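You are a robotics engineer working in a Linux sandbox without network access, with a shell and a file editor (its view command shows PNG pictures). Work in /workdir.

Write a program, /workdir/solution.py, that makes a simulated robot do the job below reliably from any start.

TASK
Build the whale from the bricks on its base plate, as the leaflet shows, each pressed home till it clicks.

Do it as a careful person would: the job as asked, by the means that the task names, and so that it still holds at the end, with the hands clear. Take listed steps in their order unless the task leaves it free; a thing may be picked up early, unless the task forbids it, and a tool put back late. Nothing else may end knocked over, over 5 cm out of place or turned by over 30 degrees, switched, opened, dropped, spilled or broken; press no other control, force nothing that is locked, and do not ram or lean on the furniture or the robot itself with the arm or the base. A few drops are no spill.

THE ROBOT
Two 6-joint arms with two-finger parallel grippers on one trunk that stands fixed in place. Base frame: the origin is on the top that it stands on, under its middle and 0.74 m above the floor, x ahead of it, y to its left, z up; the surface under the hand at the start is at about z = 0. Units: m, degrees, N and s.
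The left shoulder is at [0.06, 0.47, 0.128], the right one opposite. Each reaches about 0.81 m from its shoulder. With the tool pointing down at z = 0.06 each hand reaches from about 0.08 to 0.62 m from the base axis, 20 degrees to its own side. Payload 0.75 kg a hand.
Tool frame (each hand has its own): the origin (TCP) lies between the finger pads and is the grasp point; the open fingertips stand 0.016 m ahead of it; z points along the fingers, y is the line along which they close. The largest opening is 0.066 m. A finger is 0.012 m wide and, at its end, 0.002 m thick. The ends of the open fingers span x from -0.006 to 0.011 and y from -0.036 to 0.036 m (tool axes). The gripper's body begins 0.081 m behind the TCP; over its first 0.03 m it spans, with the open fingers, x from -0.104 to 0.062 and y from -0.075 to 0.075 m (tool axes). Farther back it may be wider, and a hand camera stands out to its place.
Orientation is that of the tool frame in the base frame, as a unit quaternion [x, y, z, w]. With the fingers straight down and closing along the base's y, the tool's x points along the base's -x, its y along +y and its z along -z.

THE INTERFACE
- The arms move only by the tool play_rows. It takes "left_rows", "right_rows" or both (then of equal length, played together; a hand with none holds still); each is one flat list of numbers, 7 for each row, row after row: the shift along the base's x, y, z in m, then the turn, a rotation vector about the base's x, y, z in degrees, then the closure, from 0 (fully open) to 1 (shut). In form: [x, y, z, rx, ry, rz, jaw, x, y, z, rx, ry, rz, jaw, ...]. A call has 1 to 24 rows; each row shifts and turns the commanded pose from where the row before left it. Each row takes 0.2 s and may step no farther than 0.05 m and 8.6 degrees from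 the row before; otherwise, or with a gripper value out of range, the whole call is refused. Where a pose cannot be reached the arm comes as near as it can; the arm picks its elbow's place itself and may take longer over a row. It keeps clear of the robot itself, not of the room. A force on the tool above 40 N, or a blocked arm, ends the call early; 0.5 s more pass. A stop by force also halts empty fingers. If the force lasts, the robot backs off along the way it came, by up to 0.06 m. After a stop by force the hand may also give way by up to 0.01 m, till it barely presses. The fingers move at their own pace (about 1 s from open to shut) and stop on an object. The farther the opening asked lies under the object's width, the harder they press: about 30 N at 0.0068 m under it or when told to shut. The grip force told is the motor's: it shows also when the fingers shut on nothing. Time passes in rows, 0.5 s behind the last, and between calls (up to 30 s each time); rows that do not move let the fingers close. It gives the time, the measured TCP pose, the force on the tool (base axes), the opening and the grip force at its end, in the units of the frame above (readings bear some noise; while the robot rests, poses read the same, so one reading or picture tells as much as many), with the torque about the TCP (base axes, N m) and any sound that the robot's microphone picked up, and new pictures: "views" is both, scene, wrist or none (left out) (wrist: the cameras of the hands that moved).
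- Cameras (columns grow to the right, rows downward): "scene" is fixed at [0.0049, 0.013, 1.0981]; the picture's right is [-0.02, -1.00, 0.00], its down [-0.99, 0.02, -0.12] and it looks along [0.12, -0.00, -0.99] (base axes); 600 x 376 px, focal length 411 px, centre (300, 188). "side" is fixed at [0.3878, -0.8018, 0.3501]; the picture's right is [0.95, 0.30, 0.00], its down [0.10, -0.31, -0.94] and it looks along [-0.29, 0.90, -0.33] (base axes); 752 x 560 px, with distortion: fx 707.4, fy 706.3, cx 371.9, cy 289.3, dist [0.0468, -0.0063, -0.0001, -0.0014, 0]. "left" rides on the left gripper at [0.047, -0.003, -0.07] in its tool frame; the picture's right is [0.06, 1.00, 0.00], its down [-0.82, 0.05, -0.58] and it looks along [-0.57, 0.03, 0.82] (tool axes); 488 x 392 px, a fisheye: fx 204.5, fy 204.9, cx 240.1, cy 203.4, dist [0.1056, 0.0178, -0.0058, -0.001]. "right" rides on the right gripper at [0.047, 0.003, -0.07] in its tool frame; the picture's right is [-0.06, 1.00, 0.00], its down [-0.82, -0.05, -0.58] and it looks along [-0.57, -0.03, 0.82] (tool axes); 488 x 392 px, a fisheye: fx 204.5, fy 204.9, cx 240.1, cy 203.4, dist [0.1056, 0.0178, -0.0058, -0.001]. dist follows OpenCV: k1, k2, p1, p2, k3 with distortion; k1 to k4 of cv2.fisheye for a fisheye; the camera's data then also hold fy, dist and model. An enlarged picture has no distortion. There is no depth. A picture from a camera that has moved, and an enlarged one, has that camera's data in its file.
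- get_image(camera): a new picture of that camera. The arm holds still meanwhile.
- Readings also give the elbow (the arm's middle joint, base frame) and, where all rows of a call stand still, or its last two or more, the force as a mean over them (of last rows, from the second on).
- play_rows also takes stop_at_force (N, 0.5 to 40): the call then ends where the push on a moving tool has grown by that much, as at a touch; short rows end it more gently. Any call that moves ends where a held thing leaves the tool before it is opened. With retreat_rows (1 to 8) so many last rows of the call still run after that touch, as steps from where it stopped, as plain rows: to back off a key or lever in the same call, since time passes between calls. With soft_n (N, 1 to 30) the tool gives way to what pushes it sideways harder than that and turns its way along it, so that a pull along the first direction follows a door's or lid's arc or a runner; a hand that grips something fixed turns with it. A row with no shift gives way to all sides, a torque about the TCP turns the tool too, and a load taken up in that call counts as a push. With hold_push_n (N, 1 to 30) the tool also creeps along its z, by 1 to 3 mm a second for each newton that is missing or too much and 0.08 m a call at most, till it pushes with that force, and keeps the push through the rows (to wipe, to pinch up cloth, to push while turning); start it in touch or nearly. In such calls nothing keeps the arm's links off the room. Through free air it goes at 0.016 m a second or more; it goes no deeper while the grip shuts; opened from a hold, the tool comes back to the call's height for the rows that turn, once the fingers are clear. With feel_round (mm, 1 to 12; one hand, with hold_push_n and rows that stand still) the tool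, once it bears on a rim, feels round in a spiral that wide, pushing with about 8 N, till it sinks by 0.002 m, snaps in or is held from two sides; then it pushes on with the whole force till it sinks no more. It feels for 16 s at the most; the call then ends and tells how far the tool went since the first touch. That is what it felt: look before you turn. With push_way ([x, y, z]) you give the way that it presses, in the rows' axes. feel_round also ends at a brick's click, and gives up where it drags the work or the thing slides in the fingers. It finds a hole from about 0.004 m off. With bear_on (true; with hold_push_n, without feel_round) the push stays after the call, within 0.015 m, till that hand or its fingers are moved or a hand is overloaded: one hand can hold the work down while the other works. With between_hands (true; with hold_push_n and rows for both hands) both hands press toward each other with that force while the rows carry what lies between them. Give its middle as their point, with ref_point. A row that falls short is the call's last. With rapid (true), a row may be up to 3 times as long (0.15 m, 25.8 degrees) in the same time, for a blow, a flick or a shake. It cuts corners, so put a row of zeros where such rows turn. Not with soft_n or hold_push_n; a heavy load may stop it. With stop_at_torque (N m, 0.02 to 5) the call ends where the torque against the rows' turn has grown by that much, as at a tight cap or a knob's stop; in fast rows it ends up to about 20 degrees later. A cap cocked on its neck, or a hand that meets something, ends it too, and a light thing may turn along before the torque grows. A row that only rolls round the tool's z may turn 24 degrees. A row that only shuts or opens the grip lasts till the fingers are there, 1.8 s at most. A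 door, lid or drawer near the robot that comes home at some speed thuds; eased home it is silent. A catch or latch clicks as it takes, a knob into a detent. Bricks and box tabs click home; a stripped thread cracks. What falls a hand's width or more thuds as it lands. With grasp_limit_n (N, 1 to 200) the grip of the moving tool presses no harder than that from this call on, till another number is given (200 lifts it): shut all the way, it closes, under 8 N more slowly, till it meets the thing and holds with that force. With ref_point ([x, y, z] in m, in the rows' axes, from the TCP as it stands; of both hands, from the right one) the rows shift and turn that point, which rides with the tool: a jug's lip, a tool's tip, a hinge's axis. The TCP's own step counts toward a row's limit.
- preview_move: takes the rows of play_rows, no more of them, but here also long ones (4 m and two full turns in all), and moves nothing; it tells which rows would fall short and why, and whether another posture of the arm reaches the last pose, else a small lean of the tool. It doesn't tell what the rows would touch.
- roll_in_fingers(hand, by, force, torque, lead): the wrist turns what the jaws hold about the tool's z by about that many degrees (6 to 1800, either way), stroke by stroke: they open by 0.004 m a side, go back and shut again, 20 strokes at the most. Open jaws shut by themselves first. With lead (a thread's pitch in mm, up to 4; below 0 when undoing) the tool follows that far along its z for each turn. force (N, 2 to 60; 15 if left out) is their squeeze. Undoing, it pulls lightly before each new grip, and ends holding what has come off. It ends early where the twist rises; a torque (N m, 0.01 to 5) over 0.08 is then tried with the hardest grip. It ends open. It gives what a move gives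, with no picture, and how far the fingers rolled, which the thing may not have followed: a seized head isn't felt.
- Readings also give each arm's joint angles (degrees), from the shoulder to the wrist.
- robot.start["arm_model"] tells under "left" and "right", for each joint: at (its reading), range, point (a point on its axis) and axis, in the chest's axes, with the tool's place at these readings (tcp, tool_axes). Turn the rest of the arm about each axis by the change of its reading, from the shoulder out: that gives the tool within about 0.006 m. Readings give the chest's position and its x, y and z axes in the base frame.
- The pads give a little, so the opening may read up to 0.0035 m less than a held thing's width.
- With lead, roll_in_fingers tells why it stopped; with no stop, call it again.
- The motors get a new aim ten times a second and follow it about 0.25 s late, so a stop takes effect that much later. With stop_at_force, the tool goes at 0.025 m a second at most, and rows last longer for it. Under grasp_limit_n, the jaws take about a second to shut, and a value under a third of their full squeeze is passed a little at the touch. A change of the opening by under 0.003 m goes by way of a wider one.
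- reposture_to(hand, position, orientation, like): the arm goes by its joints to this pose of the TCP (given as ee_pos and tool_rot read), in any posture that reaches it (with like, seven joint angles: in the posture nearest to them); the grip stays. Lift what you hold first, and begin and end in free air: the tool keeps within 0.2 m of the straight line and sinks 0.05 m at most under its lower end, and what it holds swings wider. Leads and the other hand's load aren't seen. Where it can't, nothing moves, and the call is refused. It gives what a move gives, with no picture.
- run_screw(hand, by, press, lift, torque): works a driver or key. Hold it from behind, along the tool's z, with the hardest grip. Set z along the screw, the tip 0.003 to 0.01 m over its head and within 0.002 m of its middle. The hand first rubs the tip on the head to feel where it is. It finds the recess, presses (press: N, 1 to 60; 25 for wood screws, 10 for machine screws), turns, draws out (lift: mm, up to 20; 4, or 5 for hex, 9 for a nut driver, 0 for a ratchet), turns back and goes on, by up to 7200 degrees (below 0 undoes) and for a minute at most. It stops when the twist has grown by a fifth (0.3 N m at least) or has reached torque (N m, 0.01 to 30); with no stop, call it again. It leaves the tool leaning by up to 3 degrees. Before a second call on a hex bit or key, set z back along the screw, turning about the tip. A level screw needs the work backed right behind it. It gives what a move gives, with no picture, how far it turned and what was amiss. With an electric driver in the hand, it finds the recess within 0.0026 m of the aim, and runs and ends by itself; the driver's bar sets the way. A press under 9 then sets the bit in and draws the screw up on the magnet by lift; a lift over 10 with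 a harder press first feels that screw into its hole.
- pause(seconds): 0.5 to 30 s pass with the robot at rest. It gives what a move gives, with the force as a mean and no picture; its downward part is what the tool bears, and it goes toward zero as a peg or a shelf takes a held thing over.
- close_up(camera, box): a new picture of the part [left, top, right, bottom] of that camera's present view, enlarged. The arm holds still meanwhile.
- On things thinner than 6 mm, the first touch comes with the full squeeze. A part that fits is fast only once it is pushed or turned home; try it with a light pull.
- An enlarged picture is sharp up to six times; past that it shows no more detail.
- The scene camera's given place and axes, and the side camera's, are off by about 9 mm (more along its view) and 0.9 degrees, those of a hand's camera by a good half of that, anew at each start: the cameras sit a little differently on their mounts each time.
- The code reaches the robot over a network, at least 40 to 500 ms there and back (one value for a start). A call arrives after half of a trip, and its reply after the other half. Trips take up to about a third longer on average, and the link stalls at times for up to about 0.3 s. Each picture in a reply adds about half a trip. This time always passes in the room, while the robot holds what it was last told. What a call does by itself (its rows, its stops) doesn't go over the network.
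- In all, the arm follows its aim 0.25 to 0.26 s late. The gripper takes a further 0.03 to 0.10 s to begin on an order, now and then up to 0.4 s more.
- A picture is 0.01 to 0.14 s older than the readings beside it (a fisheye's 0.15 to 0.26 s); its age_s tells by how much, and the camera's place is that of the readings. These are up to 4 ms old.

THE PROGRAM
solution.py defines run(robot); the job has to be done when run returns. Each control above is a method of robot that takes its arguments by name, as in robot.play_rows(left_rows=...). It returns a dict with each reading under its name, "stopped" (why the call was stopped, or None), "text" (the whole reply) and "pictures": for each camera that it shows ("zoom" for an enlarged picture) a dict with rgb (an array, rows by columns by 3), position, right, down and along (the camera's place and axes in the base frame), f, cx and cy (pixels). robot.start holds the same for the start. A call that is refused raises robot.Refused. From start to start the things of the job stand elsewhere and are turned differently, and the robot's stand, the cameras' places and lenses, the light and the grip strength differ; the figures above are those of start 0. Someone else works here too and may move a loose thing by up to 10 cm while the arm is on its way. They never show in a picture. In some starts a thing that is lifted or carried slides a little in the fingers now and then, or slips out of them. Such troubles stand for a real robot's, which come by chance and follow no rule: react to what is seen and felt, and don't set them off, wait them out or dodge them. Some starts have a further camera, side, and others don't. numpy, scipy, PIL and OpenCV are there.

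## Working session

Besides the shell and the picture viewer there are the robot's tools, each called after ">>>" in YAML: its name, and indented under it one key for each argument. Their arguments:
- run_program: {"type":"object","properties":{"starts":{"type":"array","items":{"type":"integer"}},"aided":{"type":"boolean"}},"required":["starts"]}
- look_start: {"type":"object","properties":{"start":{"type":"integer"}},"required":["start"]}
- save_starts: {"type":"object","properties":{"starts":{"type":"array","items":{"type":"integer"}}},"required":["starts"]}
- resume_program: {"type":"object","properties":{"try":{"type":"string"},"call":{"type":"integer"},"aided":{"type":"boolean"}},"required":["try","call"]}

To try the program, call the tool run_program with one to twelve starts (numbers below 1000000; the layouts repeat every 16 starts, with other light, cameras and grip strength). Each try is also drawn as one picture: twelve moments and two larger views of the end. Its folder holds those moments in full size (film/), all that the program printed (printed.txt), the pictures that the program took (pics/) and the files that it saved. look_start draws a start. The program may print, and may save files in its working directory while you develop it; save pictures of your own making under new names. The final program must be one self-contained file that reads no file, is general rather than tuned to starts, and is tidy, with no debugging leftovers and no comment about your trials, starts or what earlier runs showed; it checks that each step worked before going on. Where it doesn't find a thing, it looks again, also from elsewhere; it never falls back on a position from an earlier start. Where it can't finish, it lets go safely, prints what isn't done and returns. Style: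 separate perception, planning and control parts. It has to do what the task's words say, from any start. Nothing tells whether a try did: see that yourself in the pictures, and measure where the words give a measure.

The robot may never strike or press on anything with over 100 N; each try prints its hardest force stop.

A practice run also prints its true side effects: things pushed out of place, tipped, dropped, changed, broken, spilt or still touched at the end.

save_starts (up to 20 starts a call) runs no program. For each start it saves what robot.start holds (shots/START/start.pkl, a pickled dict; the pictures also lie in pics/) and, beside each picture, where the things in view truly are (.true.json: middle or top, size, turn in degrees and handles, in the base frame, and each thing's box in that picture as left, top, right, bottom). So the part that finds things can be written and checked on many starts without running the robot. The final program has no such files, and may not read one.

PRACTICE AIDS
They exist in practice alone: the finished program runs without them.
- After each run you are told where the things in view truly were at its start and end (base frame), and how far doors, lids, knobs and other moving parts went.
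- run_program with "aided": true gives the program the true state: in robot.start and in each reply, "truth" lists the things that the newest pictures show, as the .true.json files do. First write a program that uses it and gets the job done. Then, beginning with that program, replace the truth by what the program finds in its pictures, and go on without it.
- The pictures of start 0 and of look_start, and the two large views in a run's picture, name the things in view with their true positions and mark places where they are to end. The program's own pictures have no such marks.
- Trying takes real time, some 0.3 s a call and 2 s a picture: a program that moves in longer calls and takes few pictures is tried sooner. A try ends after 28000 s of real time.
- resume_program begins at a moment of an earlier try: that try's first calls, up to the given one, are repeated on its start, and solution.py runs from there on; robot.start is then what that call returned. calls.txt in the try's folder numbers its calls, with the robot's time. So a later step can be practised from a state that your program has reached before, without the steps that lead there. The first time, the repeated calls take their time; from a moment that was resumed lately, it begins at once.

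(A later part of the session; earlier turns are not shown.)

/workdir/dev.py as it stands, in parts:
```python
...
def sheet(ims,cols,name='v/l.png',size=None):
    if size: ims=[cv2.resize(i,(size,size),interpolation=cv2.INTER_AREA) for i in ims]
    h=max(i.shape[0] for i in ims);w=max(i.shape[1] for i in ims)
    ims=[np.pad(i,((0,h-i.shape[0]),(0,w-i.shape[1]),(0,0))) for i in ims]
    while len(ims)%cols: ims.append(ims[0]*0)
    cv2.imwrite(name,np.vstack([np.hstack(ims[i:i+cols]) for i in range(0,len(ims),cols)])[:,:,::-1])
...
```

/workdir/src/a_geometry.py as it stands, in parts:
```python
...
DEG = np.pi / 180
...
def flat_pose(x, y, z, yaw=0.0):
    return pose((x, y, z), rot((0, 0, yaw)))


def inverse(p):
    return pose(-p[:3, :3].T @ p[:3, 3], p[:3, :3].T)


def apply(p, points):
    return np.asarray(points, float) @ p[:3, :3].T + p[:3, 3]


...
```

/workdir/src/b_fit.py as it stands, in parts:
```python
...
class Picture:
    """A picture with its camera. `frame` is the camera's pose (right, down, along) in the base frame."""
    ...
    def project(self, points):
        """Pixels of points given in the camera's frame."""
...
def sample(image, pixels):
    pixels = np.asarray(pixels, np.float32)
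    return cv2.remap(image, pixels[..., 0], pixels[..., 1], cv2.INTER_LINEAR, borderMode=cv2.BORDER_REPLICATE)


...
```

```bash
cd /workdir && cat src/e_arm.py exp1.py exp1b.py dev.py
```

```text
# =============================================================================
# Control: one arm
# =============================================================================

def hand_down(x, y, z, yaw):
    """Fingertip pose with the fingers straight down; at yaw 0 they close along y, the camera on the -x side."""
    return flat_pose(x, y, z, yaw) @ pose(rotation=np.diag([-1.0, 1.0, -1.0]))


def hand_yaw(tips):
    return np.arctan2(-tips[0, 1], tips[1, 1])


class Arm:
    """Moves the fingertips of one arm, allowing for the joints' offsets and for their friction."""

    PLAY = np.array([0.28, 0.65, 0.35, 0.12, 0.15, 0.3]) * DEG
    FINEST = np.array([0.02, 0.04, 0.04, 0.05, 0.05, 0.1]) * DEG
    ROW_SHIFT, ROW_TURN, MOST_ROWS = 0.045, 8.0 * DEG, 24

    def __init__(self, robot, side):
        self.robot, self.side = robot, side
        self.chain = Chain(robot.start, side)
        self.calibration = Calibration(self.chain)
        self.lens = Picture(robot.start["pictures"][side])
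        self.told_mount = inverse(self.chain.forward(self.chain.home)[0]) @ self.lens.frame
        self.mount = self.told_mount
        self.joints = self.chain.home
        self.read(robot.start)
        self.aim = self.joints.copy()
        self.set_opening(self.opening)

    def read(self, reply):
        self.reply = reply
        tcp = pose(reply[self.side + "_ee_pos"], Rotation.from_quat(reply[self.side + "_tool_rot"]).as_matrix())
        guess = np.array(reply[self.side + "_joint angles"])[Chain.JOINTS] * DEG
        self.joints = self.chain.solve(tcp @ TCP_TO_TIPS, guess)[0]
        self.opening = reply[self.side + "_grip_width"]
        self.force = np.array(reply[self.side + "_force"])

    @property
    def tips(self):
        return self.chain.forward(self.joints + self.calibration.offsets)[0]

    def joints_for(self, tips, near=None):
        near = self.joints if near is None else near
        offsets = self.calibration.offsets
        return self.chain.solve(tips, near + offsets)[0] - offsets

    def set_opening(self, opening):
        self.closure = float(np.clip(1 - opening / OPEN_WIDTH, 0, 1))

    def rows_to(self, start, goal, step):
        """Rows that carry the aim from one set of joint angles to another, along a straight line."""
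        a, b = (self.chain.forward(q)[0] @ inverse(TCP_TO_TIPS) for q in (start, goal))
        change = difference(b, a)
        count = int(np.ceil(max(np.linalg.norm(change[:3]) / step, np.linalg.norm(change[3:]) / self.ROW_TURN, 0.5)))
        return [[*(change[:3] / count), *(change[3:] / count / DEG), self.closure]] * count

    def still(self, count):
        return [[0.0] * 6 + [self.closure]] * count

    def play(self, rows, **options):
        for first in range(0, len(rows), self.MOST_ROWS):
            flat = [float(v) for row in rows[first:first + self.MOST_ROWS] for v in row]
            self.read(self.robot.play_rows(**{self.side + "_rows": flat}, **options))
            if self.reply["stopped"]:
                break
        return self.reply

    def move(self, tips, step=ROW_SHIFT, settle=1, **options):
        """Go straight to the pose through free air. Returns the step that is left."""
        self.drive(self.joints_for(tips), step, settle, **options)
        return difference(tips, self.tips)

    def drive(self, goal, step=ROW_SHIFT, settle=1, **options):
        """Each joint that has to turn is aimed past its goal by the play that friction leaves."""
        before, way = self.joints, goal - self.joints
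        lead = np.where(np.abs(way) > self.FINEST, np.sign(way) * self.PLAY, self.aim - before)
        aim = np.where(np.abs(way) > self.FINEST, goal, before) + lead
        self.play(self.rows_to(self.aim, aim, step) + self.still(settle), **options)
        went = self.joints - before
        slid = (went * np.sign(way) > 0.1 * DEG) & (np.abs(way) > self.FINEST)
        self.aim = self.joints + np.where(slid, lead, np.clip(aim - self.joints, -self.PLAY, self.PLAY))

    def grip(self, opening, **options):
        self.set_opening(opening)
        return self.play(self.still(1), **options)

    def look(self, points, border=6):
        """An enlarged picture of the given points (base frame) from the hand camera, with its true place."""
        pixels = self.lens.project(apply(inverse(self.tips @ self.mount), points))
        low, high = pixels.min(0) - border, pixels.max(0) + border
        half = np.clip((high - low).max() / 2, 42, 150)
        middle = np.clip((low + high) / 2, half, self.lens.size - half)
        reply = self.robot.close_up(camera=self.side, box=[int(v) for v in np.r_[middle - half, middle + half]])
        picture = Picture(reply["pictures"]["zoom"])
        self.joints = self.chain.solve(picture.frame @ inverse(self.told_mount), self.joints)[0]
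        picture.frame = self.tips @ self.mount
        return picture

    def finger_cover(self):
        return Fingers(self.opening), inverse(self.mount), 0.7 * MM

import pickle
np.set_printoptions(linewidth=220,suppress=True,precision=2)
LOG=[]
def shape_of(n):
    if 'base' in n: return Shape(10,6,PLATE_H)
    h=PLATE_H if 'plate' in n else BRICK_H
    if 'round' in n: return Shape(2,2,h,'round')
    if 'slop' in n: return Shape(2,2,h,'slope')
    return Shape(6 if 'six' in n else 4 if 'four' in n else 3 if 'three' in n else 2,2,h)
def fmt(d): return '%s %s'%(d[:3]*1e3,d[3:]/DEG)
def calib_fingers(a):
    pics=[]
    for w in (0.06,0.03):
        a.grip(w); a.play(a.still(2))
        pics.append((a.look(apply(a.tips,[(0,-.045,0),(0,.045,0),(0,0,-.02)])),a.opening))
    p,s=find_fingertips(pics,inverse(a.told_mount)); a.mount=inverse(p)
    print('fingers',s,fmt(difference(a.mount,a.told_mount)))
def find(a,pic,body,W,level,reach,yaws,lifts=(0,),others=(),cell=.6e-3):
    T=inverse(pic.frame)@W; hid=cover(a.finger_cover(),*others)
    c=[p for _,p in search_edges(pic,body,T,level,reach,np.array(yaws)*DEG,lifts,hid,cell)] if reach else [T]
    f=max([fit_edges(pic,body,p,information_of(.01,5*DEG),hid) for p in c],key=lambda f:f.score)
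    LOG.append((pic.rgb,pic.focal,pic.centre,body.members and [(s.columns,s.rows,s.height,s.form,p) for s,p in body.members],f.pose,a.opening,a.mount))
    return f
def box(W,body,m):
    c=body.corners();lo,hi=c.min(0)-[m,m,0],c.max(0)+[m,m,STUD_H]
    return apply(W,list(itertools.product(*zip(lo,hi))))
def tr(T,n): 
    t=[t for t in T if n in t['name']][0]
    return shape_of(t['name']),flat_pose(*t['centre'][:2],t['foot_top_z'][0],t['yaw']*DEG)
def travel(a,x,y,z,yaw):
    t=a.tips; y0=hand_yaw(t)
    if t[2,3]<.085: a.move(hand_down(t[0,3],t[1,3],.095,y0),settle=0)
    a.move(hand_down((x+t[0,3])/2,(y+t[1,3])/2,.095,(y0+yaw)/2),settle=0)
    a.move(hand_down(x,y,max(z+.02,.095),yaw),settle=0); a.move(hand_down(x,y,z,yaw))
def flat(W,z=None): return flat_pose(W[0,3],W[1,3],W[2,3] if z is None else z,yaw_of(W))
def pick(a,sh,W,depth,turn=0,along=0):
    b=single(sh);fl=W[2,3];key=object()
    yaw=wrap(yaw_of(W),np.pi)+turn*np.pi
    a.set_opening(.046); 
    g=apply(W,(along,0,0))
    travel(a,g[0],g[1],fl+sh.height+.035,yaw)
    for k,h in enumerate((.010,-depth)):
        pic=a.look(box(W,b,.02 if k==0 else .006)); 
        f=find(a,pic,b,W,sh.height,.025 if k==0 else .005,(range(-9,10,3) if sh.form!='slope' else list(range(-9,10,3))+list(range(171,190,3))) if k==0 else (0,),(-.008,0,.008) if k==0 else (0,))
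        a.calibration.add(key,a.joints,a.mount@f.pose,fl)
        W=a.tips@a.mount@f.pose
        print(' look %.2f'%f.score,W[:3,3]*1e3,'tilt %.2f'%(tilt_of(W)/DEG),a.calibration.offsets/DEG)
        W=flat(W); yaw=yaw+wrap(yaw_of(W)-yaw,np.pi); g=apply(W,(along,0,sh.height+h))
        G=hand_down(*g,yaw)
        for i in range(3):
            e=a.move(G,step=.015); print('   move err',fmt(e))
            if np.abs(e[:3]).max()<(.003 if k==0 else .001): break
    a.grip(0); print(' grip',a.opening,a.reply[a.side+'_gripper_force'])
    H=inverse(a.tips)@W
    a.move(pose((0,0,.025))@a.tips)
    pic=a.look(box(a.tips@H,b,.006)); f=find(a,pic,b,a.tips@H,sh.height,.005,(-3,0,3),(-.003,0,.003))
    H2=a.mount@f.pose; print(' held %.2f'%f.score,H2[:3,3]*1e3,fmt(difference(H2,H)),a.opening)
    return H2
def see(a,sh,H,asm,B,S,search=False):
    b=single(sh)
    pic=a.look(np.r_[box(a.tips@H,b,.004),box(B@S,b,.02)])
    fh=find(a,pic,b,a.tips@H,sh.height,.004 if search else 0,(0,))
    fb=find(a,pic,asm,B,PLATE_H,.007 if search else 0,(-2,0,2),(-.004,0,.004),others=[(b,fh.pose,.7e-3)],cell=1e-3)
    H2=a.mount@fh.pose;B=a.tips@a.mount@fb.pose
    rel=inverse(S)@inverse(fb.pose)@fh.pose
    e=np.r_[rel[:3,3],rotvec(rel[:3,:3])]
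    print(' see %.2f %.2f'%(fh.score,fb.score),'rel',fmt(e),'| slip',fmt(difference(H2,H)),'B',B[:3,3]*1e3,'%.1f'%(yaw_of(B)/DEG),'F',a.force)
    return H2,B,e
def survey_base(a,asm,B):
    key=object()
    for k,yaw in enumerate((0,50)):
        travel(a,B[0,3],B[1,3],.085,yaw*DEG)
        pic=a.look(box(B,asm,.015))
        f=find(a,pic,asm,B,PLATE_H,.024,(-6,-3,0,3,6),(-.008,0,.008),cell=1e-3)
        a.calibration.add(key,a.joints,a.mount@f.pose,.008); B=a.tips@a.mount@f.pose
        print('base %.2f'%f.score,B[:3,3]*1e3,yaw_of(B)/DEG,tilt_of(B)/DEG,a.calibration.offsets/DEG);B=flat(B)
    return B
def bring(a,sh,H,asm,B,S):
    if abs(wrap(hand_yaw(B@S@inverse(H))))>np.pi/2 and sh.form!='slope': S=S@flat_pose(0,0,0,np.pi)
    G=B@S@pose((0,0,.022))@inverse(H)
    travel(a,*G[:3,3],hand_yaw(G))
    H,B,e=see(a,sh,H,asm,B,S,True)
    return H,B,S
def extra(r): return [l for l in r['text'].split('\n') if not l.startswith(('left','right','chest','clock'))]
def run(robot):
    A=[Arm(robot,'left'),Arm(robot,'right')]
    out={'start':robot.start,'tiles':[],'hand':[]}
    A[0].move(hand_down(.3,.48,.2,0));A[1].move(hand_down(.3,-.48,.2,0))
    r=robot.get_image(camera='scene');out['scene']=r['pictures']['scene'];out['truth']=r.get('truth')
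    p=Picture(out['scene'])
    g=np.array([(x,y,0) for x in np.arange(-.06,.53,.02) for y in np.arange(-.52,.6,.02)])
    px=p.project(apply(inverse(p.frame),g));px=px[p.contains(px,0)]
    cells,n=np.unique((px//(150,94)).astype(int),axis=0,return_counts=True)
    for i,j in cells:
        b=[int(v) for v in (i*150,j*94,i*150+150,j*94+94)]
        out['tiles'].append((b,robot.close_up(camera='scene',box=b)['pictures']['zoom']))
    a=A[int(p.frame[0,3]*1e3)%2];sg=1 if a.side=='left' else -1
    calib_fingers(a);a.set_opening(.066)
    for x,y,z,yaw in ((.2,.3,.12,0),(.22,.05,.12,-60)):
        a.move(hand_down(x,y*sg,z,yaw*sg*DEG))
        q=robot.close_up(camera=a.side,box=[122,20,366,264])['pictures']['zoom']
        w=robot.get_image(camera=a.side)['pictures'][a.side]
        out['hand'].append((a.side,q,w,a.tips@a.mount,a.mount,a.opening))
    pickle.dump(out,open('log.pkl','wb'))
    print(len(cells),out['tiles'][0][1]['rgb'].shape)
import glob,pickle,time,os
import numpy as np
np.set_printoptions(linewidth=220,suppress=True,precision=2)
for f in sorted(glob.glob('/workdir/src/[a-y]_*.py')): exec(compile(open(f).read(),f,'exec'),globals())
def shape_of(n):
    if 'base' in n: return Shape(10,6,PLATE_H)
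    h=PLATE_H if 'plate' in n else BRICK_H
    if 'round' in n: return Shape(2,2,h,'round')
    if 'slop' in n: return Shape(2,2,h,'slope')
    return Shape(6 if 'six' in n else 4 if 'four' in n else 3 if 'three' in n else 2,2,h)
def draw(pic,items,s=1,gamma=0.7):
    im=cv2.resize(((pic.rgb/255.)**gamma*255).astype(np.uint8),None,fx=s,fy=s,interpolation=cv2.INTER_CUBIC)
    for body,T,hid in items:
        P,_,k=visible_edges(pic,body,T,hid,1.2*MM)
        for p in (pic.project(apply(T,P))+.5)*s-.5: cv2.circle(im,tuple(np.round(p*16).astype(int)),8,(255,0,255),-1,cv2.LINE_AA,4)
    return im
def sheet(ims,cols,name='v/l.png',size=None):
    if size: ims=[cv2.resize(i,(size,size),interpolation=cv2.INTER_AREA) for i in ims]
    h=max(i.shape[0] for i in ims);w=max(i.shape[1] for i in ims)
    ims=[np.pad(i,((0,h-i.shape[0]),(0,w-i.shape[1]),(0,0))) for i in ims]
    while len(ims)%cols: ims.append(ims[0]*0)
    cv2.imwrite(name,np.vstack([np.hstack(ims[i:i+cols]) for i in range(0,len(ims),cols)])[:,:,::-1])
def last(n=1): return sorted(glob.glob('/workdir/runs/*'),key=os.path.getmtime)[-n]
def mosaic(L):
    d=dict(L['scene']);z=4
    im=cv2.resize(d['rgb'],None,fx=z,fy=z,interpolation=cv2.INTER_CUBIC)
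    for b,t in L['tiles']: im[b[1]*z:b[3]*z,b[0]*z:b[2]*z]=t['rgb']
    d.update(rgb=im,f=d['f']*z,cx=d['cx']*z,cy=d['cy']*z)
    return Picture(d)
def mosaic(L):
    d=dict(L['scene']);z=4
    im=cv2.resize(d['rgb'],None,fx=z,fy=z,interpolation=cv2.INTER_CUBIC)
    for b,t in L['tiles']:
        part=im[b[1]*z:b[3]*z,b[0]*z:b[2]*z]
        part[:]=np.clip(t['rgb']*(part.mean((0,1))/t['rgb'].mean((0,1))),0,255)
    d.update(rgb=im,f=d['f']*z,cx=d['cx']*z,cy=d['cy']*z)
    return Picture(d)
def kind_of(n):
    s=shape_of(n)
    for k in LOOSE_KINDS+[BASE_PLATE]:
        if (k.shape.columns,k.shape.height,k.shape.form)==(s.columns,s.height,s.form) and (k.name.split()[0]==n.split()[0] or 'base' in n): return k
def tints(g):
    im=np.zeros(g.visible.shape+(3,),np.uint8);im[g.bare]=(90,70,30)
    im[g.other]=255;im[g.green]=(0,200,0)
    return im.transpose(1,0,2)[::-1,::-1]
```

```bash
cd /workdir && cat t8.py t9.py; ls runs | tail -20; ls runs/017_start18 2>/dev/null; ls shots/0 start0/pics; python3 -c "
import json;d=json.load(open('shots/0/'+[f for f in __import__('os').listdir('shots/0') if 'json' in f][0])) if 0 else None
"; ls shots/0/pics; cat shots/0/pics/*scene.true.json | head -c 2500
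```

```text
from dev import *
import sys
from multiprocessing import Pool
cv2.setNumThreads(1)
def one(k):
    L=pickle.load(open(f'runs/017_start{k}/log.pkl','rb'));p=mosaic(L);t0=time.time()
    T=[t for t in L['truth']+L['start']['truth'] if any(w in t['name'] for w in ('brick','plate'))]
    bd,s=find_board(p);t1=time.time();g=Ground(p);f=find_assembly(g,BASE_PLATE.body);B=p.frame@f.pose;t2=time.time()
    S=find_parts(g,bd)
    b=[t for t in T if 'base' in t['name']][0];off=np.array(b['centre'][:2])-B[:2,3]
    o='%d board %.2f %s %.1f base %.2f off %s dyaw %.1f t %.1f %.1f %.1f n%d\n  '%(k,s,(bd[:2,3]+off)*1e3,yaw_of(bd)/DEG,f.score,off*1e3,wrap(yaw_of(B)-b['yaw']*DEG,np.pi)/DEG,t1-t0,t2-t1,time.time()-t2,len(S))
    for x in S:
        t=min(T,key=lambda t:np.linalg.norm(np.array(t['centre'][:2])-x.pose[:2,3]-off));d=np.linalg.norm(np.array(t['centre'][:2])-x.pose[:2,3]-off)
        sc=sorted([v[0] for v in x.guesses.values()]+[0,0]);kk=kind_of(t['name'])
        if x.kind is kk and d<.02: o+=' %.2f'%(x.score)
        else: o+=' [%s %s %.2f vs %s %.2f d%.0f %s]'%('' if x.whole else 'part',x.kind and x.kind.name,x.score,kk.name,x.guesses.get(kk,(0,))[0],d*1e3,x.pose[:2,3])
    return o,cv2.resize(tints(g),None,fx=.4,fy=.4,interpolation=cv2.INTER_AREA)
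R=Pool(2).map(one,(16,18,20,21,22,24,26,28,29,31))
for o,_ in R: print(o)
sheet([r[1] for r in R],3)
from dev import *
from multiprocessing import Pool
cv2.setNumThreads(1)
def one(k):
    L=pickle.load(open(f'runs/017_start{k}/log.pkl','rb'));o='';ims=[]
    T=[t for t in L['truth']+L['start']['truth'] if any(w in t['name'] for w in ('brick','plate'))]
    bd=find_board(mosaic(L))[0]
    for side,q,w,fr,mount,op in L['hand']:
        p=Picture(q);p.frame=fr;t0=time.time()
        hid=cover((Fingers(op),inverse(mount),2e-3));c=fr[:2,3]
        g=Ground(p,hid,[c-.3,c+.3]);S=find_parts(g,bd,hid);o+='\n%d %s t%.1f'%(k,side,time.time()-t0)
        for x in S:
            t=min(T,key=lambda t:np.linalg.norm(np.array(t['centre'][:2])-x.pose[:2,3]));d=np.linalg.norm(np.array(t['centre'][:2])-x.pose[:2,3]);kk=kind_of(t['name'])
            sc=sorted([v[0] for v in x.guesses.values()]+[0,0])
            if x.kind is kk: o+=' %.2f/%.2f/%.0f'%(x.score,x.score-sc[-2],d*1e3)
            else: o+=' [%s %s %.2f vs %s %.2f d%.0f]'%('' if x.whole else 'part',x.kind and x.kind.name,x.score,kk.name,x.guesses.get(kk,(0,))[0],d*1e3)
        ims.append(draw(p,[(x.kind.body,inverse(fr)@x.pose,None) for x in S if x.known]))
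    return o,ims
R=Pool(2).map(one,(16,18,20,21,22,24,26,28,29,31))
print(''.join(o for o,_ in R))
sheet([i for r in R[:4] for i in r[1]],4,size=300)
011_start4
012_start2
013_start2
014_start1
014_start2
014_start3
014_start4
015_start2
015_start4
016_start4
017_start16
017_start18
017_start20
017_start21
017_start22
017_start24
017_start26
017_start28
017_start29
017_start31
calls.txt
film
film.png
log.pkl
pics
printed.txt
solution.py
shots/0:
pics
start.pkl

start0/pics:
000_left.json
000_left.png
000_right.json
000_right.png
000_scene.json
000_scene.png
000_side.json
000_side.png
000_left.json
000_left.png
000_left.true.json
000_right.json
000_right.png
000_right.true.json
000_scene.json
000_scene.png
000_scene.true.json
000_side.json
000_side.png
000_side.true.json
{"time_s": 0.0, "things": [{"name": "light green base plate", "centre": [0.243, 0.08, 0.013], "size": [0.16, 0.096, 0.011], "yaw": -110.0, "tilt": 0, "foot_top_z": [0.008, 0.019], "box": [241, 128, 308, 180]}, {"name": "white two-by-four brick", "centre": [0.048, 0.12, 0.012], "size": [0.064, 0.032, 0.023], "yaw": -106.0, "tilt": 0, "foot_top_z": [0.0, 0.023], "box": [246, 218, 273, 236]}, {"name": "white two-by-three brick", "centre": [0.362, 0.142, 0.02], "size": [0.048, 0.032, 0.023], "yaw": 29.0, "tilt": 0, "foot_top_z": [0.008, 0.031], "box": [242, 99, 261, 122]}, {"name": "grey two-by-six building plate", "centre": [0.086, -0.153, 0.005], "size": [0.096, 0.032, 0.011], "yaw": -95.0, "tilt": 0, "foot_top_z": [0.0, 0.011], "box": [344, 203, 381, 218]}, {"name": "red two-by-two building plate", "centre": [0.339, -0.309, 0.013], "size": [0.032, 0.032, 0.011], "yaw": -118.0, "tilt": 0, "foot_top_z": [0.008, 0.019]}, {"name": "blue two-by-four building plate", "centre": [-0.009, 0.251, 0.005], "size": [0.064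, 0.032, 0.011], "yaw": -97.0, "tilt": 0, "foot_top_z": [0.0, 0.011], "box": [198, 242, 223, 257]}, {"name": "blue two-by-four brick", "centre": [0.364, -0.056, 0.02], "size": [0.064, 0.032, 0.023], "yaw": 171.0, "tilt": 0, "foot_top_z": [0.008, 0.031], "box": [317, 96, 332, 121]}, {"name": "blue two-by-two sloped brick", "centre": [0.227, 0.47, 0.012], "size": [0.032, 0.032, 0.023], "yaw": -90.0, "tilt": 0, "foot_top_z": [0.0, 0.023], "box": [122, 156, 137, 169]}, {"name": "blue two-by-two brick", "centre": [0.184, -0.264, 0.02], "size": [0.032, 0.032, 0.023], "yaw": -56.0, "tilt": 0, "foot_top_z": [0.008, 0.031], "box": [395, 164, 413, 181]}, {"name": "grey two-by-four building plate", "centre": [0.218, 0.29, 0.013], "size": [0.064, 0.032, 0.011], "yaw": -92.0, "tilt": 0, "foot_top_z": [0.008, 0.019], "box": [184, 158, 209, 170]}, {"name": "blue two-by-two sloped brick", "centre": [0.374, 0.296, 0.02], "size": [0.032, 0.032, 0.023], "yaw": -88.0, "tilt": 0, "foot_top_z": [0.008, 0.031], "box": [188, 101, 201, 114]}, {"name": "light blue round brick", "centre": [0.062, 0.198, 0.012], "size": [0.032, 0.032, 0.023], "yaw": -91.0, "tilt": 0, "foot_top_z": [0.0, 0.023], "box": [224, 216, 237, 228]}, {"name": "white round plate", "centre": [0.118, -0.012, 0.005], "size": [0.032, 0.032, 0.011], "yaw": 130.0, "tilt": 0, "foot_top_z": [0.0, 0.011], "box": [304, 193, 316, 205]}, {"name": "building board", "centre": [0.285, 0.02, 0.007], "size": [0.8, 0.27, 0.01
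```

View /workdir/start0/pics/000_side.png

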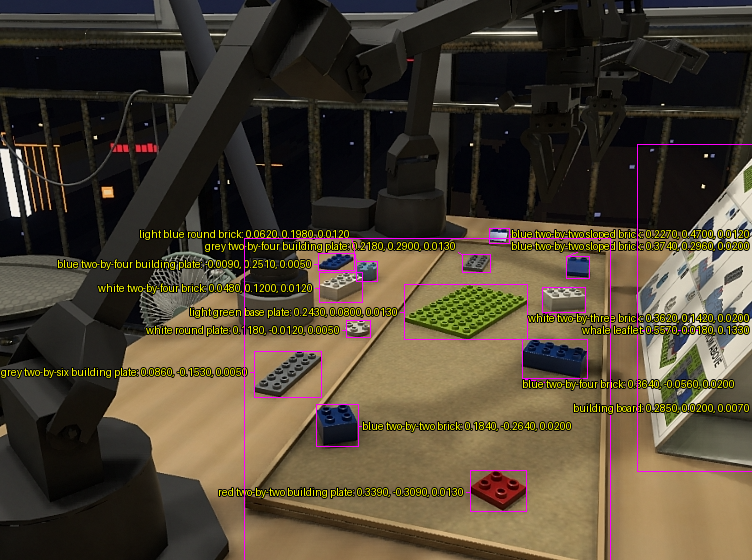

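```bash
cd /workdir && cat > t10.py <<'EOF'
from dev import *
import json
ims=[]
for k in range(16):
    S=pickle.load(open(f'shots/{k}/start.pkl','rb'))
    T={}
    for f in glob.glob(f'shots/{k}/pics/*.true.json'):
        for t in json.load(open(f))['things']: T[t['name']+str(t['centre'])]=t
    names=sorted(t['name'] for t in T.values())
    L=[t for t in T.values() if 'leaf' in t['name']][0]
    B=[t for t in T.values() if 'board' in t['name']][0]
    bp=[t for t in T.values() if 'base pl' in t['name']][0]
    Bp=flat_pose(*B['centre'][:2],0,B['yaw']*DEG)
    print(k,len(names),'leaf',L['centre'],L['size'],L['yaw'],'in board',apply(inverse(Bp),L['centre']),'board',B['centre'],B['yaw'],'base',bp['centre'],bp['yaw'],list(S['pictures']),[n for n in names if not any(w in n for w in('brick','plate','leaf','board'))])
EOF
python3 t10.py
```

```text
0 15 leaf [0.557, 0.018, 0.133] [0.42, 0.193, 0.265] -89.0 in board [0.   0.27 0.13] board [0.285, 0.02, 0.007] -90.0 base [0.243, 0.08, 0.013] -110.0 ['scene', 'right', 'left', 'side'] []
1 15 leaf [0.598, -0.076, 0.133] [0.42, 0.193, 0.265] -92.0 in board [-0.02  0.26  0.13] board [0.335, -0.1, 0.007] -90.0 base [0.318, -0.104, 0.013] -91.0 ['scene', 'right', 'left', 'side'] []
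2 15 leaf [0.599, 0.012, 0.133] [0.42, 0.193, 0.265] -92.0 in board [0.01 0.26 0.13] board [0.335, 0.02, 0.007] -90.0 base [0.304, 0.008, 0.013] 174.0 ['scene', 'right', 'left', 'side'] []
3 15 leaf [0.546, 0.051, 0.133] [0.42, 0.193, 0.265] -91.0 in board [0.02 0.26 0.13] board [0.285, 0.07, 0.007] -90.0 base [0.281, 0.034, 0.013] 165.0 ['scene', 'right', 'left', 'side'] []
4 15 leaf [0.54, 0.043, 0.133] [0.42, 0.193, 0.265] -90.0 in board [-0.04  0.25  0.13] board [0.289, 0.003, 0.007] -90.0 base [0.228, -0.015, 0.013] 100.0 ['scene', 'right', 'left', 'side'] []Traceback (most recent call last):
  File "/workdir/t10.py", line 10, in <module>
    L=[t for t in T.values() if 'leaf' in t['name']][0]
      ~~~~~~~~~~~~~~~~~~~~~~~~~~~~~~~~~~~~~~~~~~~~~~^^^
IndexError: list index out of range
```

```bash
cd /workdir && cat > t10.py <<'EOF'
from dev import *
import json
ims=[]
for k in range(16):
    S=pickle.load(open(f'shots/{k}/start.pkl','rb'))
    T={}
    for f in glob.glob(f'shots/{k}/pics/*.true.json'):
        for t in json.load(open(f))['things']: T[t['name']+str(t['centre'])]=t
    names=sorted(t['name'] for t in T.values())
    L=[t for t in T.values() if 'leaf' in t['name']]
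    B=[t for t in T.values() if 'board' in t['name']][0]
    bp=[t for t in T.values() if 'base pl' in t['name']][0]
    Bp=flat_pose(*B['centre'][:2],0,B['yaw']*DEG)
    print(k,len(names),L and (L[0]['size'],L[0]['yaw'],'in board',apply(inverse(Bp),L[0]['centre'])*1e3),'board',B['centre'],B['yaw'],'base',bp['centre'],bp['yaw'],len(S['pictures']),[n for n in names if not any(w in n for w in('brick','plate','leaf','board'))])
    if L:
        L=L[0];W=flat_pose(*L['centre'][:2],0,L['yaw']*DEG)
        row=[]
        for cam in ('left','right'):
            p=Picture(S['pictures'][cam])
            u,v=np.meshgrid(np.linspace(-.22,.22,300),np.linspace(.3,0,200))
            P=np.dstack([u,-.0965+.01+v*np.sin(27*DEG),v*np.cos(27*DEG)])
            row.append(sample(p.rgb,p.project(apply(inverse(p.frame)@W,P))))
        j=int(abs(S['left_ee_pos'][1]-L['centre'][1])>abs(S['right_ee_pos'][1]-L['centre'][1]))
        ims.append(row[j])
sheet(ims,4)
EOF
python3 t10.py
```

```text
0 15 ([0.42, 0.193, 0.265], -89.0, 'in board', array([  2., 272., 133.])) board [0.285, 0.02, 0.007] -90.0 base [0.243, 0.08, 0.013] -110.0 4 []
1 15 ([0.42, 0.193, 0.265], -92.0, 'in board', array([-24., 263., 133.])) board [0.335, -0.1, 0.007] -90.0 base [0.318, -0.104, 0.013] -91.0 4 []
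2 15 ([0.42, 0.193, 0.265], -92.0, 'in board', array([  8., 264., 133.])) board [0.335, 0.02, 0.007] -90.0 base [0.304, 0.008, 0.013] 174.0 4 []
3 15 ([0.42, 0.193, 0.265], -91.0, 'in board', array([ 19., 261., 133.])) board [0.285, 0.07, 0.007] -90.0 base [0.281, 0.034, 0.013] 165.0 4 []
4 15 ([0.42, 0.193, 0.265], -90.0, 'in board', array([-40., 251., 133.])) board [0.289, 0.003, 0.007] -90.0 base [0.228, -0.015, 0.013] 100.0 4 []Traceback (most recent call last):
  File "/workdir/t10.py", line 11, in <module>
    B=[t for t in T.values() if 'board' in t['name']][0]
      ~~~~~~~~~~~~~~~~~~~~~~~~~~~~~~~~~~~~~~~~~~~~~~~^^^
IndexError: list index out of range
```

View /workdir/v/l.png

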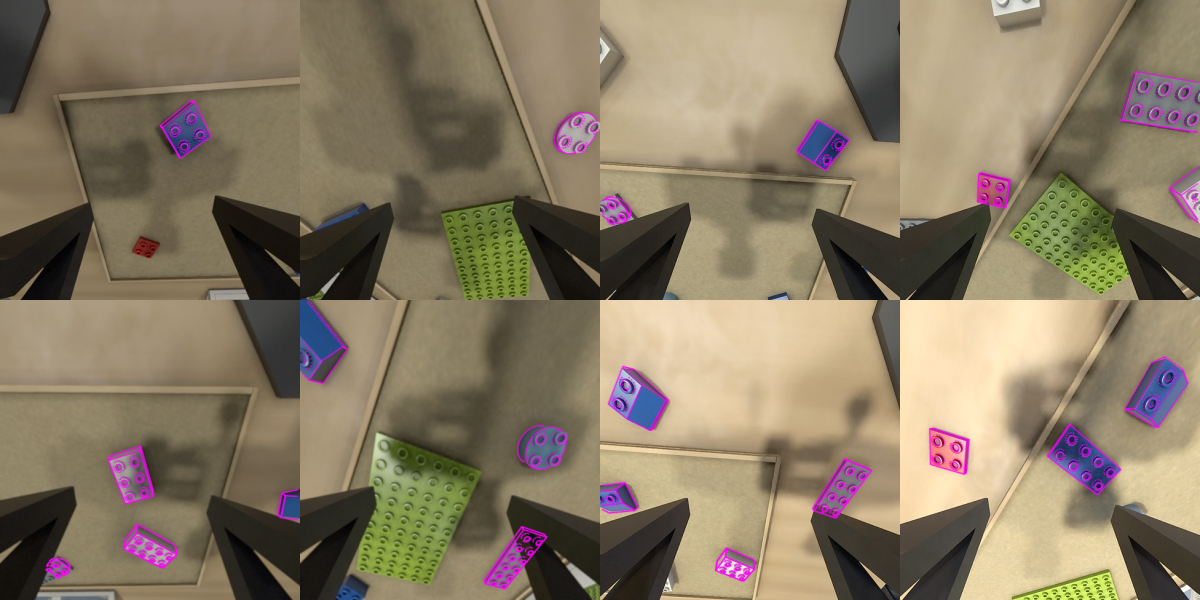

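```bash
cd /workdir && sed -i "s/B=\[t for t in T.values() if 'board' in t\['name'\]\]\[0\]/B=([t for t in T.values() if 'board' in t['name']]+[dict(centre=[0,0,0],yaw=0)])[0]/" t10.py && python3 t10.py | tail -11
```

```text
5 13 [] board [0, 0, 0] 0 base [0.374, -0.121, 0.013] 57.0 4 []
6 13 [] board [0, 0, 0] 0 base [0.3, -0.035, 0.013] -132.0 4 []
7 15 ([0.42, 0.193, 0.265], -93.0, 'in board', array([ 19., 272., 133.])) board [0.335, 0.02, 0.007] -90.0 base [0.309, -0.037, 0.013] 103.0 4 []
8 15 ([0.42, 0.193, 0.265], -90.0, 'in board', array([-29., 277., 133.])) board [0.335, 0.02, 0.007] -90.0 base [0.273, -0.027, 0.013] -103.0 4 []
9 15 ([0.42, 0.193, 0.265], -92.0, 'in board', array([-23., 273., 133.])) board [0.335, 0.02, 0.007] -90.0 base [0.368, 0.058, 0.013] -29.0 4 []
10 15 ([0.42, 0.193, 0.265], -89.0, 'in board', array([-19.64, 265.7 , 133.  ])) board [0.339, 0.003, 0.007] -91.0 base [0.327, 0.107, 0.013] -174.0 4 []
11 15 ([0.42, 0.193, 0.265], -87.0, 'in board', array([ -7., 268., 133.])) board [0.335, 0.02, 0.007] -90.0 base [0.373, -0.017, 0.013] 81.0 4 []
12 15 ([0.42, 0.193, 0.265], -87.0, 'in board', array([-31.28, 270.59, 133.  ])) board [0.342, 0.054, 0.007] -89.0 base [0.356, 0.01, 0.013] -84.0 4 []
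13 15 ([0.42, 0.193, 0.265], -91.0, 'in board', array([ 10., 264., 133.])) board [0.335, -0.08, 0.007] -90.0 base [0.326, -0.146, 0.013] 87.0 4 []
14 15 ([0.42, 0.193, 0.265], -89.0, 'in board', array([-23., 271., 133.])) board [0.335, 0.02, 0.007] -90.0 base [0.4, -0.047, 0.013] 94.0 4 []
15 15 ([0.42, 0.193, 0.265], -91.0, 'in board', array([  1., 255., 133.])) board [0.284, 0.069, 0.007] -90.0 base [0.273, 0.112, 0.013] -98.0 4 []
```

View /workdir/v/l.png

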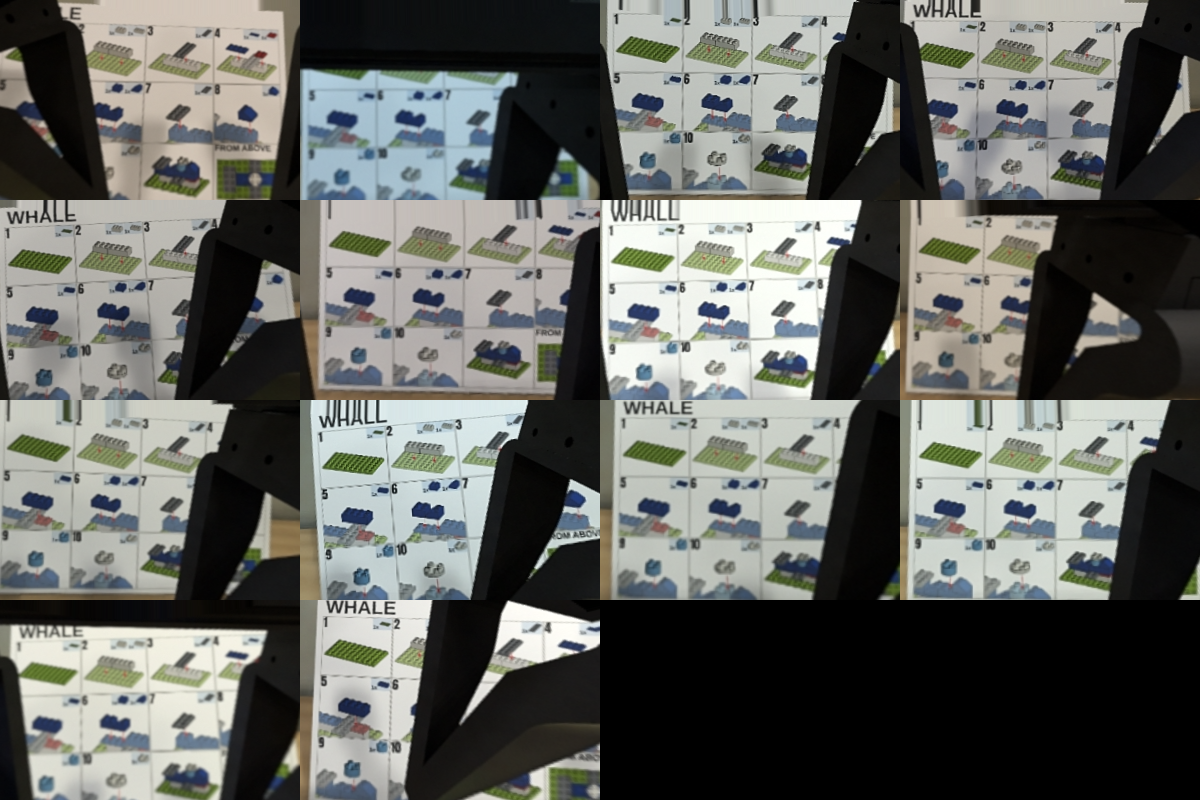

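```bash
cd /workdir && python3 -c "
from dev import *
ims=[]
for k in (5,6):
    S=pickle.load(open(f'shots/{k}/start.pkl','rb'))
    for c in ('scene','left','right'): ims.append(cv2.resize(S['pictures'][c]['rgb'],(380,280),interpolation=cv2.INTER_AREA))
sheet(ims,3)"
```

```text
(no output)
```

View /workdir/v/l.png

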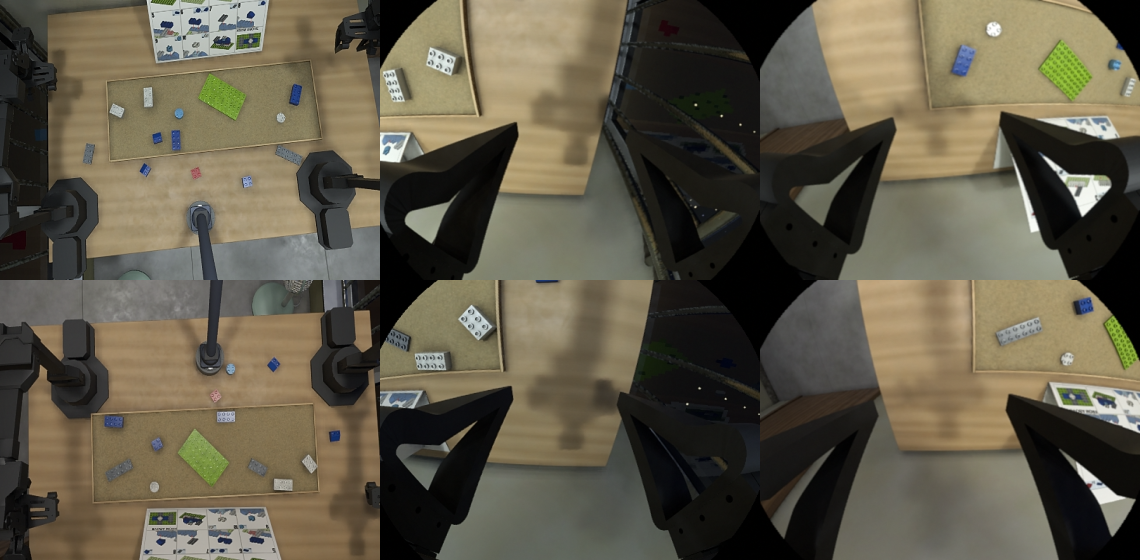

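```bash
cd /workdir && grep -l feel_round runs/*/solution.py; for r in 011_start4 016_start4; do echo == $r; sed -n '/^def extra/,$p' runs/$r/solution.py; tail -22 runs/$r/printed.txt | cut -c1-230; done
```

```text
== 011_start4
def extra(r): return [l for l in r['text'].split('\n') if not l.startswith(('left','right','chest','clock'))]
def run(robot):
    A=[Arm(robot,'left'),Arm(robot,'right')]
    A[0].move(hand_down(.3,.45,.2,0));A[1].move(hand_down(.3,-.45,.2,0))
    rng=np.random.default_rng(0);out=[]
    for a,sg in zip(A,(1,-1)):
        play=a.play
        def logged(rows,a=a,play=play,**kw):
            q0=a.joints;r=play(rows,**kw);out.append((a.side,tag,q0,a.joints,np.array(rows),a.force,a.aim));return r
        a.play=logged
        for P in ((.3,.0),(.28,.1),(.35,.02),(.2,.25),(.1,.15),(.4,.4)):
            tag='far';a.move(hand_down(P[0],P[1]*sg,.12,0));
            tag='down';e=a.move(hand_down(P[0],P[1]*sg,.08,0));s='%s %s down %s'%(a.side,P,e[:3]*1e3)
            tag='down2';e=a.move(hand_down(P[0],P[1]*sg,.065,0),step=.008);s+=' %s |'%(e[:3]*1e3)
            for k in range(4):
                G=hand_down(*(np.r_[P[0],P[1]*sg,.065]+rng.normal(size=3)*.002),rng.normal()*.01);tag='fine'
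                for i in range(4):
                    e=a.move(G,step=.008);s+=' %.1f/%.1f'%(np.hypot(*e[:2])*1e3,e[2]*1e3)
                s+=' |'
            print(s)
        tag='far';a.move(hand_down(.3,.45*sg,.2,0))
    pickle.dump(out,open('log.pkl','wb'))
  File "<frozen runpy>", line 203, in _run_module_as_main
  File "<frozen runpy>", line 88, in _run_code
  File "solution.py", line 746, in run
    A[0].move(hand_down(.3,.45,.2,0));A[1].move(hand_down(.3,-.45,.2,0))
                                      ~~~~~~~~~^^^^^^^^^^^^^^^^^^^^^^^^^
  File "solution.py", line 628, in move
    self.drive(self.joints_for(tips), step, settle, **options)
    ~~~~~~~~~~^^^^^^^^^^^^^^^^^^^^^^^^^^^^^^^^^^^^^^^^^^^^^^^^
  File "solution.py", line 636, in drive
    self.play(self.rows_to(self.aim, aim, step) + self.still(settle), **options)
    ~~~~~~~~~^^^^^^^^^^^^^^^^^^^^^^^^^^^^^^^^^^^^^^^^^^^^^^^^^^^^^^^^^^^^^^^^^^^
  File "solution.py", line 621, in play
    self.read(self.robot.play_rows(**{self.side + "_rows": flat}, **options))
              ~~~~~~~~~~~~~~~~~~~~^^^^^^^^^^^^^^^^^^^^^^^^^^^^^^^^^^^^^^^^^^
           ~~~~~~~~~~~~^^
Refused: -0.0015151515151514694 is not a number from 0 to 1
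== 016_start4
def extra(r): return [l for l in r['text'].split('\n') if not l.startswith(('left','right','chest','clock'))]
def run(robot):
    A=[Arm(robot,'left'),Arm(robot,'right')]
    A[0].move(hand_down(.3,.45,.2,0))
    a=A[1]
    a.move(hand_down(.3,-.02,.12,0));a.move(hand_down(.3,-.02,.08,0))
    a.play(a.rows_to(a.aim,a.joints,1));a.read(robot.pause(seconds=15))
    rad=unit((a.tips[:3,3]-a.chain.shoulder)*(1,1,0));tan=np.cross((0,0,1),rad);Z=np.array([0,0,1.]);M=np.array([rad,tan,Z])
    t0=a.tips
    def go(name,steps):
        r=a.play([[*s,0,0,0,0] for s in steps]+a.still(2))
        print('%-8s F'%name,M@r['right_mean force'],'p',M@(a.tips-t0)[:3,3]*1e3,r['right_joint angles'])
    go('none',[]);go('none',[])
    for k in range(6): go('r+.1',[rad*1e-4])
    for k in range(3): go('r-.2',[-rad*2e-4])
    for k in range(4): go('z+.3',[Z*3e-4])
    go('z-1.2',[-Z*12e-4])
    for k in range(4): go('t+.3',[tan*3e-4])
    go('t-1.2',[-tan*12e-4])
    for k in range(3): go('z+-1',[Z*1e-3,-Z*1e-3]*5)
    for k in range(3): go('z+-8',[Z*8e-3,-Z*8e-3]*5)
    for k in range(3): go('t+-8',[tan*8e-3,-tan*8e-3]*5)
r-.2     F [-7.76  0.23 -2.15] p [-0.16  0.03  0.8 ] [62.0, 33.2, 0.0, 65.9, -0.3, 81.0, 62.0]
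r-.2     F [-6.92  0.15 -1.36] p [-0.03 -0.02  0.9 ] [62.0, 33.2, 0.0, 65.8, -0.3, 81.0, 62.0]
r-.2     F [-3.28  0.01 -0.65] p [0.22 0.01 1.1 ] [62.0, 33.2, 0.0, 65.8, -0.3, 81.0, 62.0]
z+.3     F [-3.24 -0.13 -0.41] p [0.22 0.01 1.1 ] [62.0, 33.2, 0.0, 65.8, -0.3, 81.0, 62.0]
z+.3     F [-0.79 -0.01  0.44] p [ 0.36 -0.03  1.2 ] [62.0, 33.2, 0.0, 65.8, -0.3, 81.0, 62.0]
z+.3     F [-5.92  0.04 -1.33] p [0.06 0.03 1.3 ] [62.0, 33.2, 0.0, 65.7, -0.3, 81.1, 62.0]
z+.3     F [-6.14  0.03 -1.43] p [-0.07  0.07  1.4 ] [62.0, 33.2, 0.0, 65.7, -0.3, 81.1, 62.0]
z-1.2    F [ 1.43 -0.19  0.82] p [1.13 0.15 1.3 ] [62.0, 33.2, 0.0, 65.7, -0.3, 80.9, 62.0]
t+.3     F [ 1.34 -0.05  0.39] p [1.1  0.13 1.2 ] [62.0, 33.2, 0.0, 65.7, -0.3, 80.9, 62.0]
t+.3     F [ 1.24 -0.05  0.72] p [1.01 0.09 1.1 ] [62.0, 33.2, 0.0, 65.7, -0.3, 80.9, 62.0]
t+.3     F [ 0.98 -0.36  0.45] p [0.96 0.17 1.1 ] [62.0, 33.2, 0.0, 65.7, -0.3, 80.9, 62.0]
t+.3     F [ 0.6  -0.18  0.29] p [0.96 0.17 1.  ] [62.0, 33.2, 0.0, 65.7, -0.3, 80.9, 62.0]
t-1.2    F [ 0.61 -0.13  0.43] p [1.05 0.22 1.  ] [62.0, 33.2, 0.0, 65.7, -0.3, 80.9, 62.0]
z+-1     F [ 4.32 -0.13  0.99] p [0.92 0.26 0.9 ] [62.0, 33.2, 0.0, 65.7, -0.3, 80.9, 62.0]
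z+-1     F [-1.23 -0.42 -0.35] p [0.87 0.35 0.8 ] [62.0, 33.2, 0.0, 65.8, -0.3, 80.8, 62.0]
z+-1     F [-2.06 -0.25 -0.41] p [0.38 0.2  0.3 ] [62.0, 33.2, 0.0, 65.9, -0.3, 80.8, 62.0]
z+-8     F [2.79 0.04 1.08] p [1.97 0.34 2.7 ] [62.0, 33.2, 0.0, 65.4, -0.3, 81.0, 62.0]
z+-8     F [6.37 0.21 1.48] p [1.29 0.35 1.1 ] [62.0, 33.2, 0.0, 65.8, -0.3, 80.7, 62.0]
z+-8     F [0.85 0.11 0.86] p [1.93 0.2  3.6 ] [62.0, 33.2, 0.0, 65.2, -0.3, 81.2, 62.0]
t+-8     F [5.17 0.26 1.73] p [1.9 2.8 2.9] [62.3, 33.2, 0.0, 65.4, -0.3, 81.0, 62.4]
t+-8     F [-1.6   0.77 -0.2 ] p [0.69 2.18 1.3 ] [62.2, 33.2, 0.0, 65.7, -0.3, 80.9, 62.2]
t+-8     F [0.72 0.65 0.27] p [1.04 3.5  1.3 ] [62.4, 33.2, 0.0, 65.7, -0.3, 80.8, 62.5]
```

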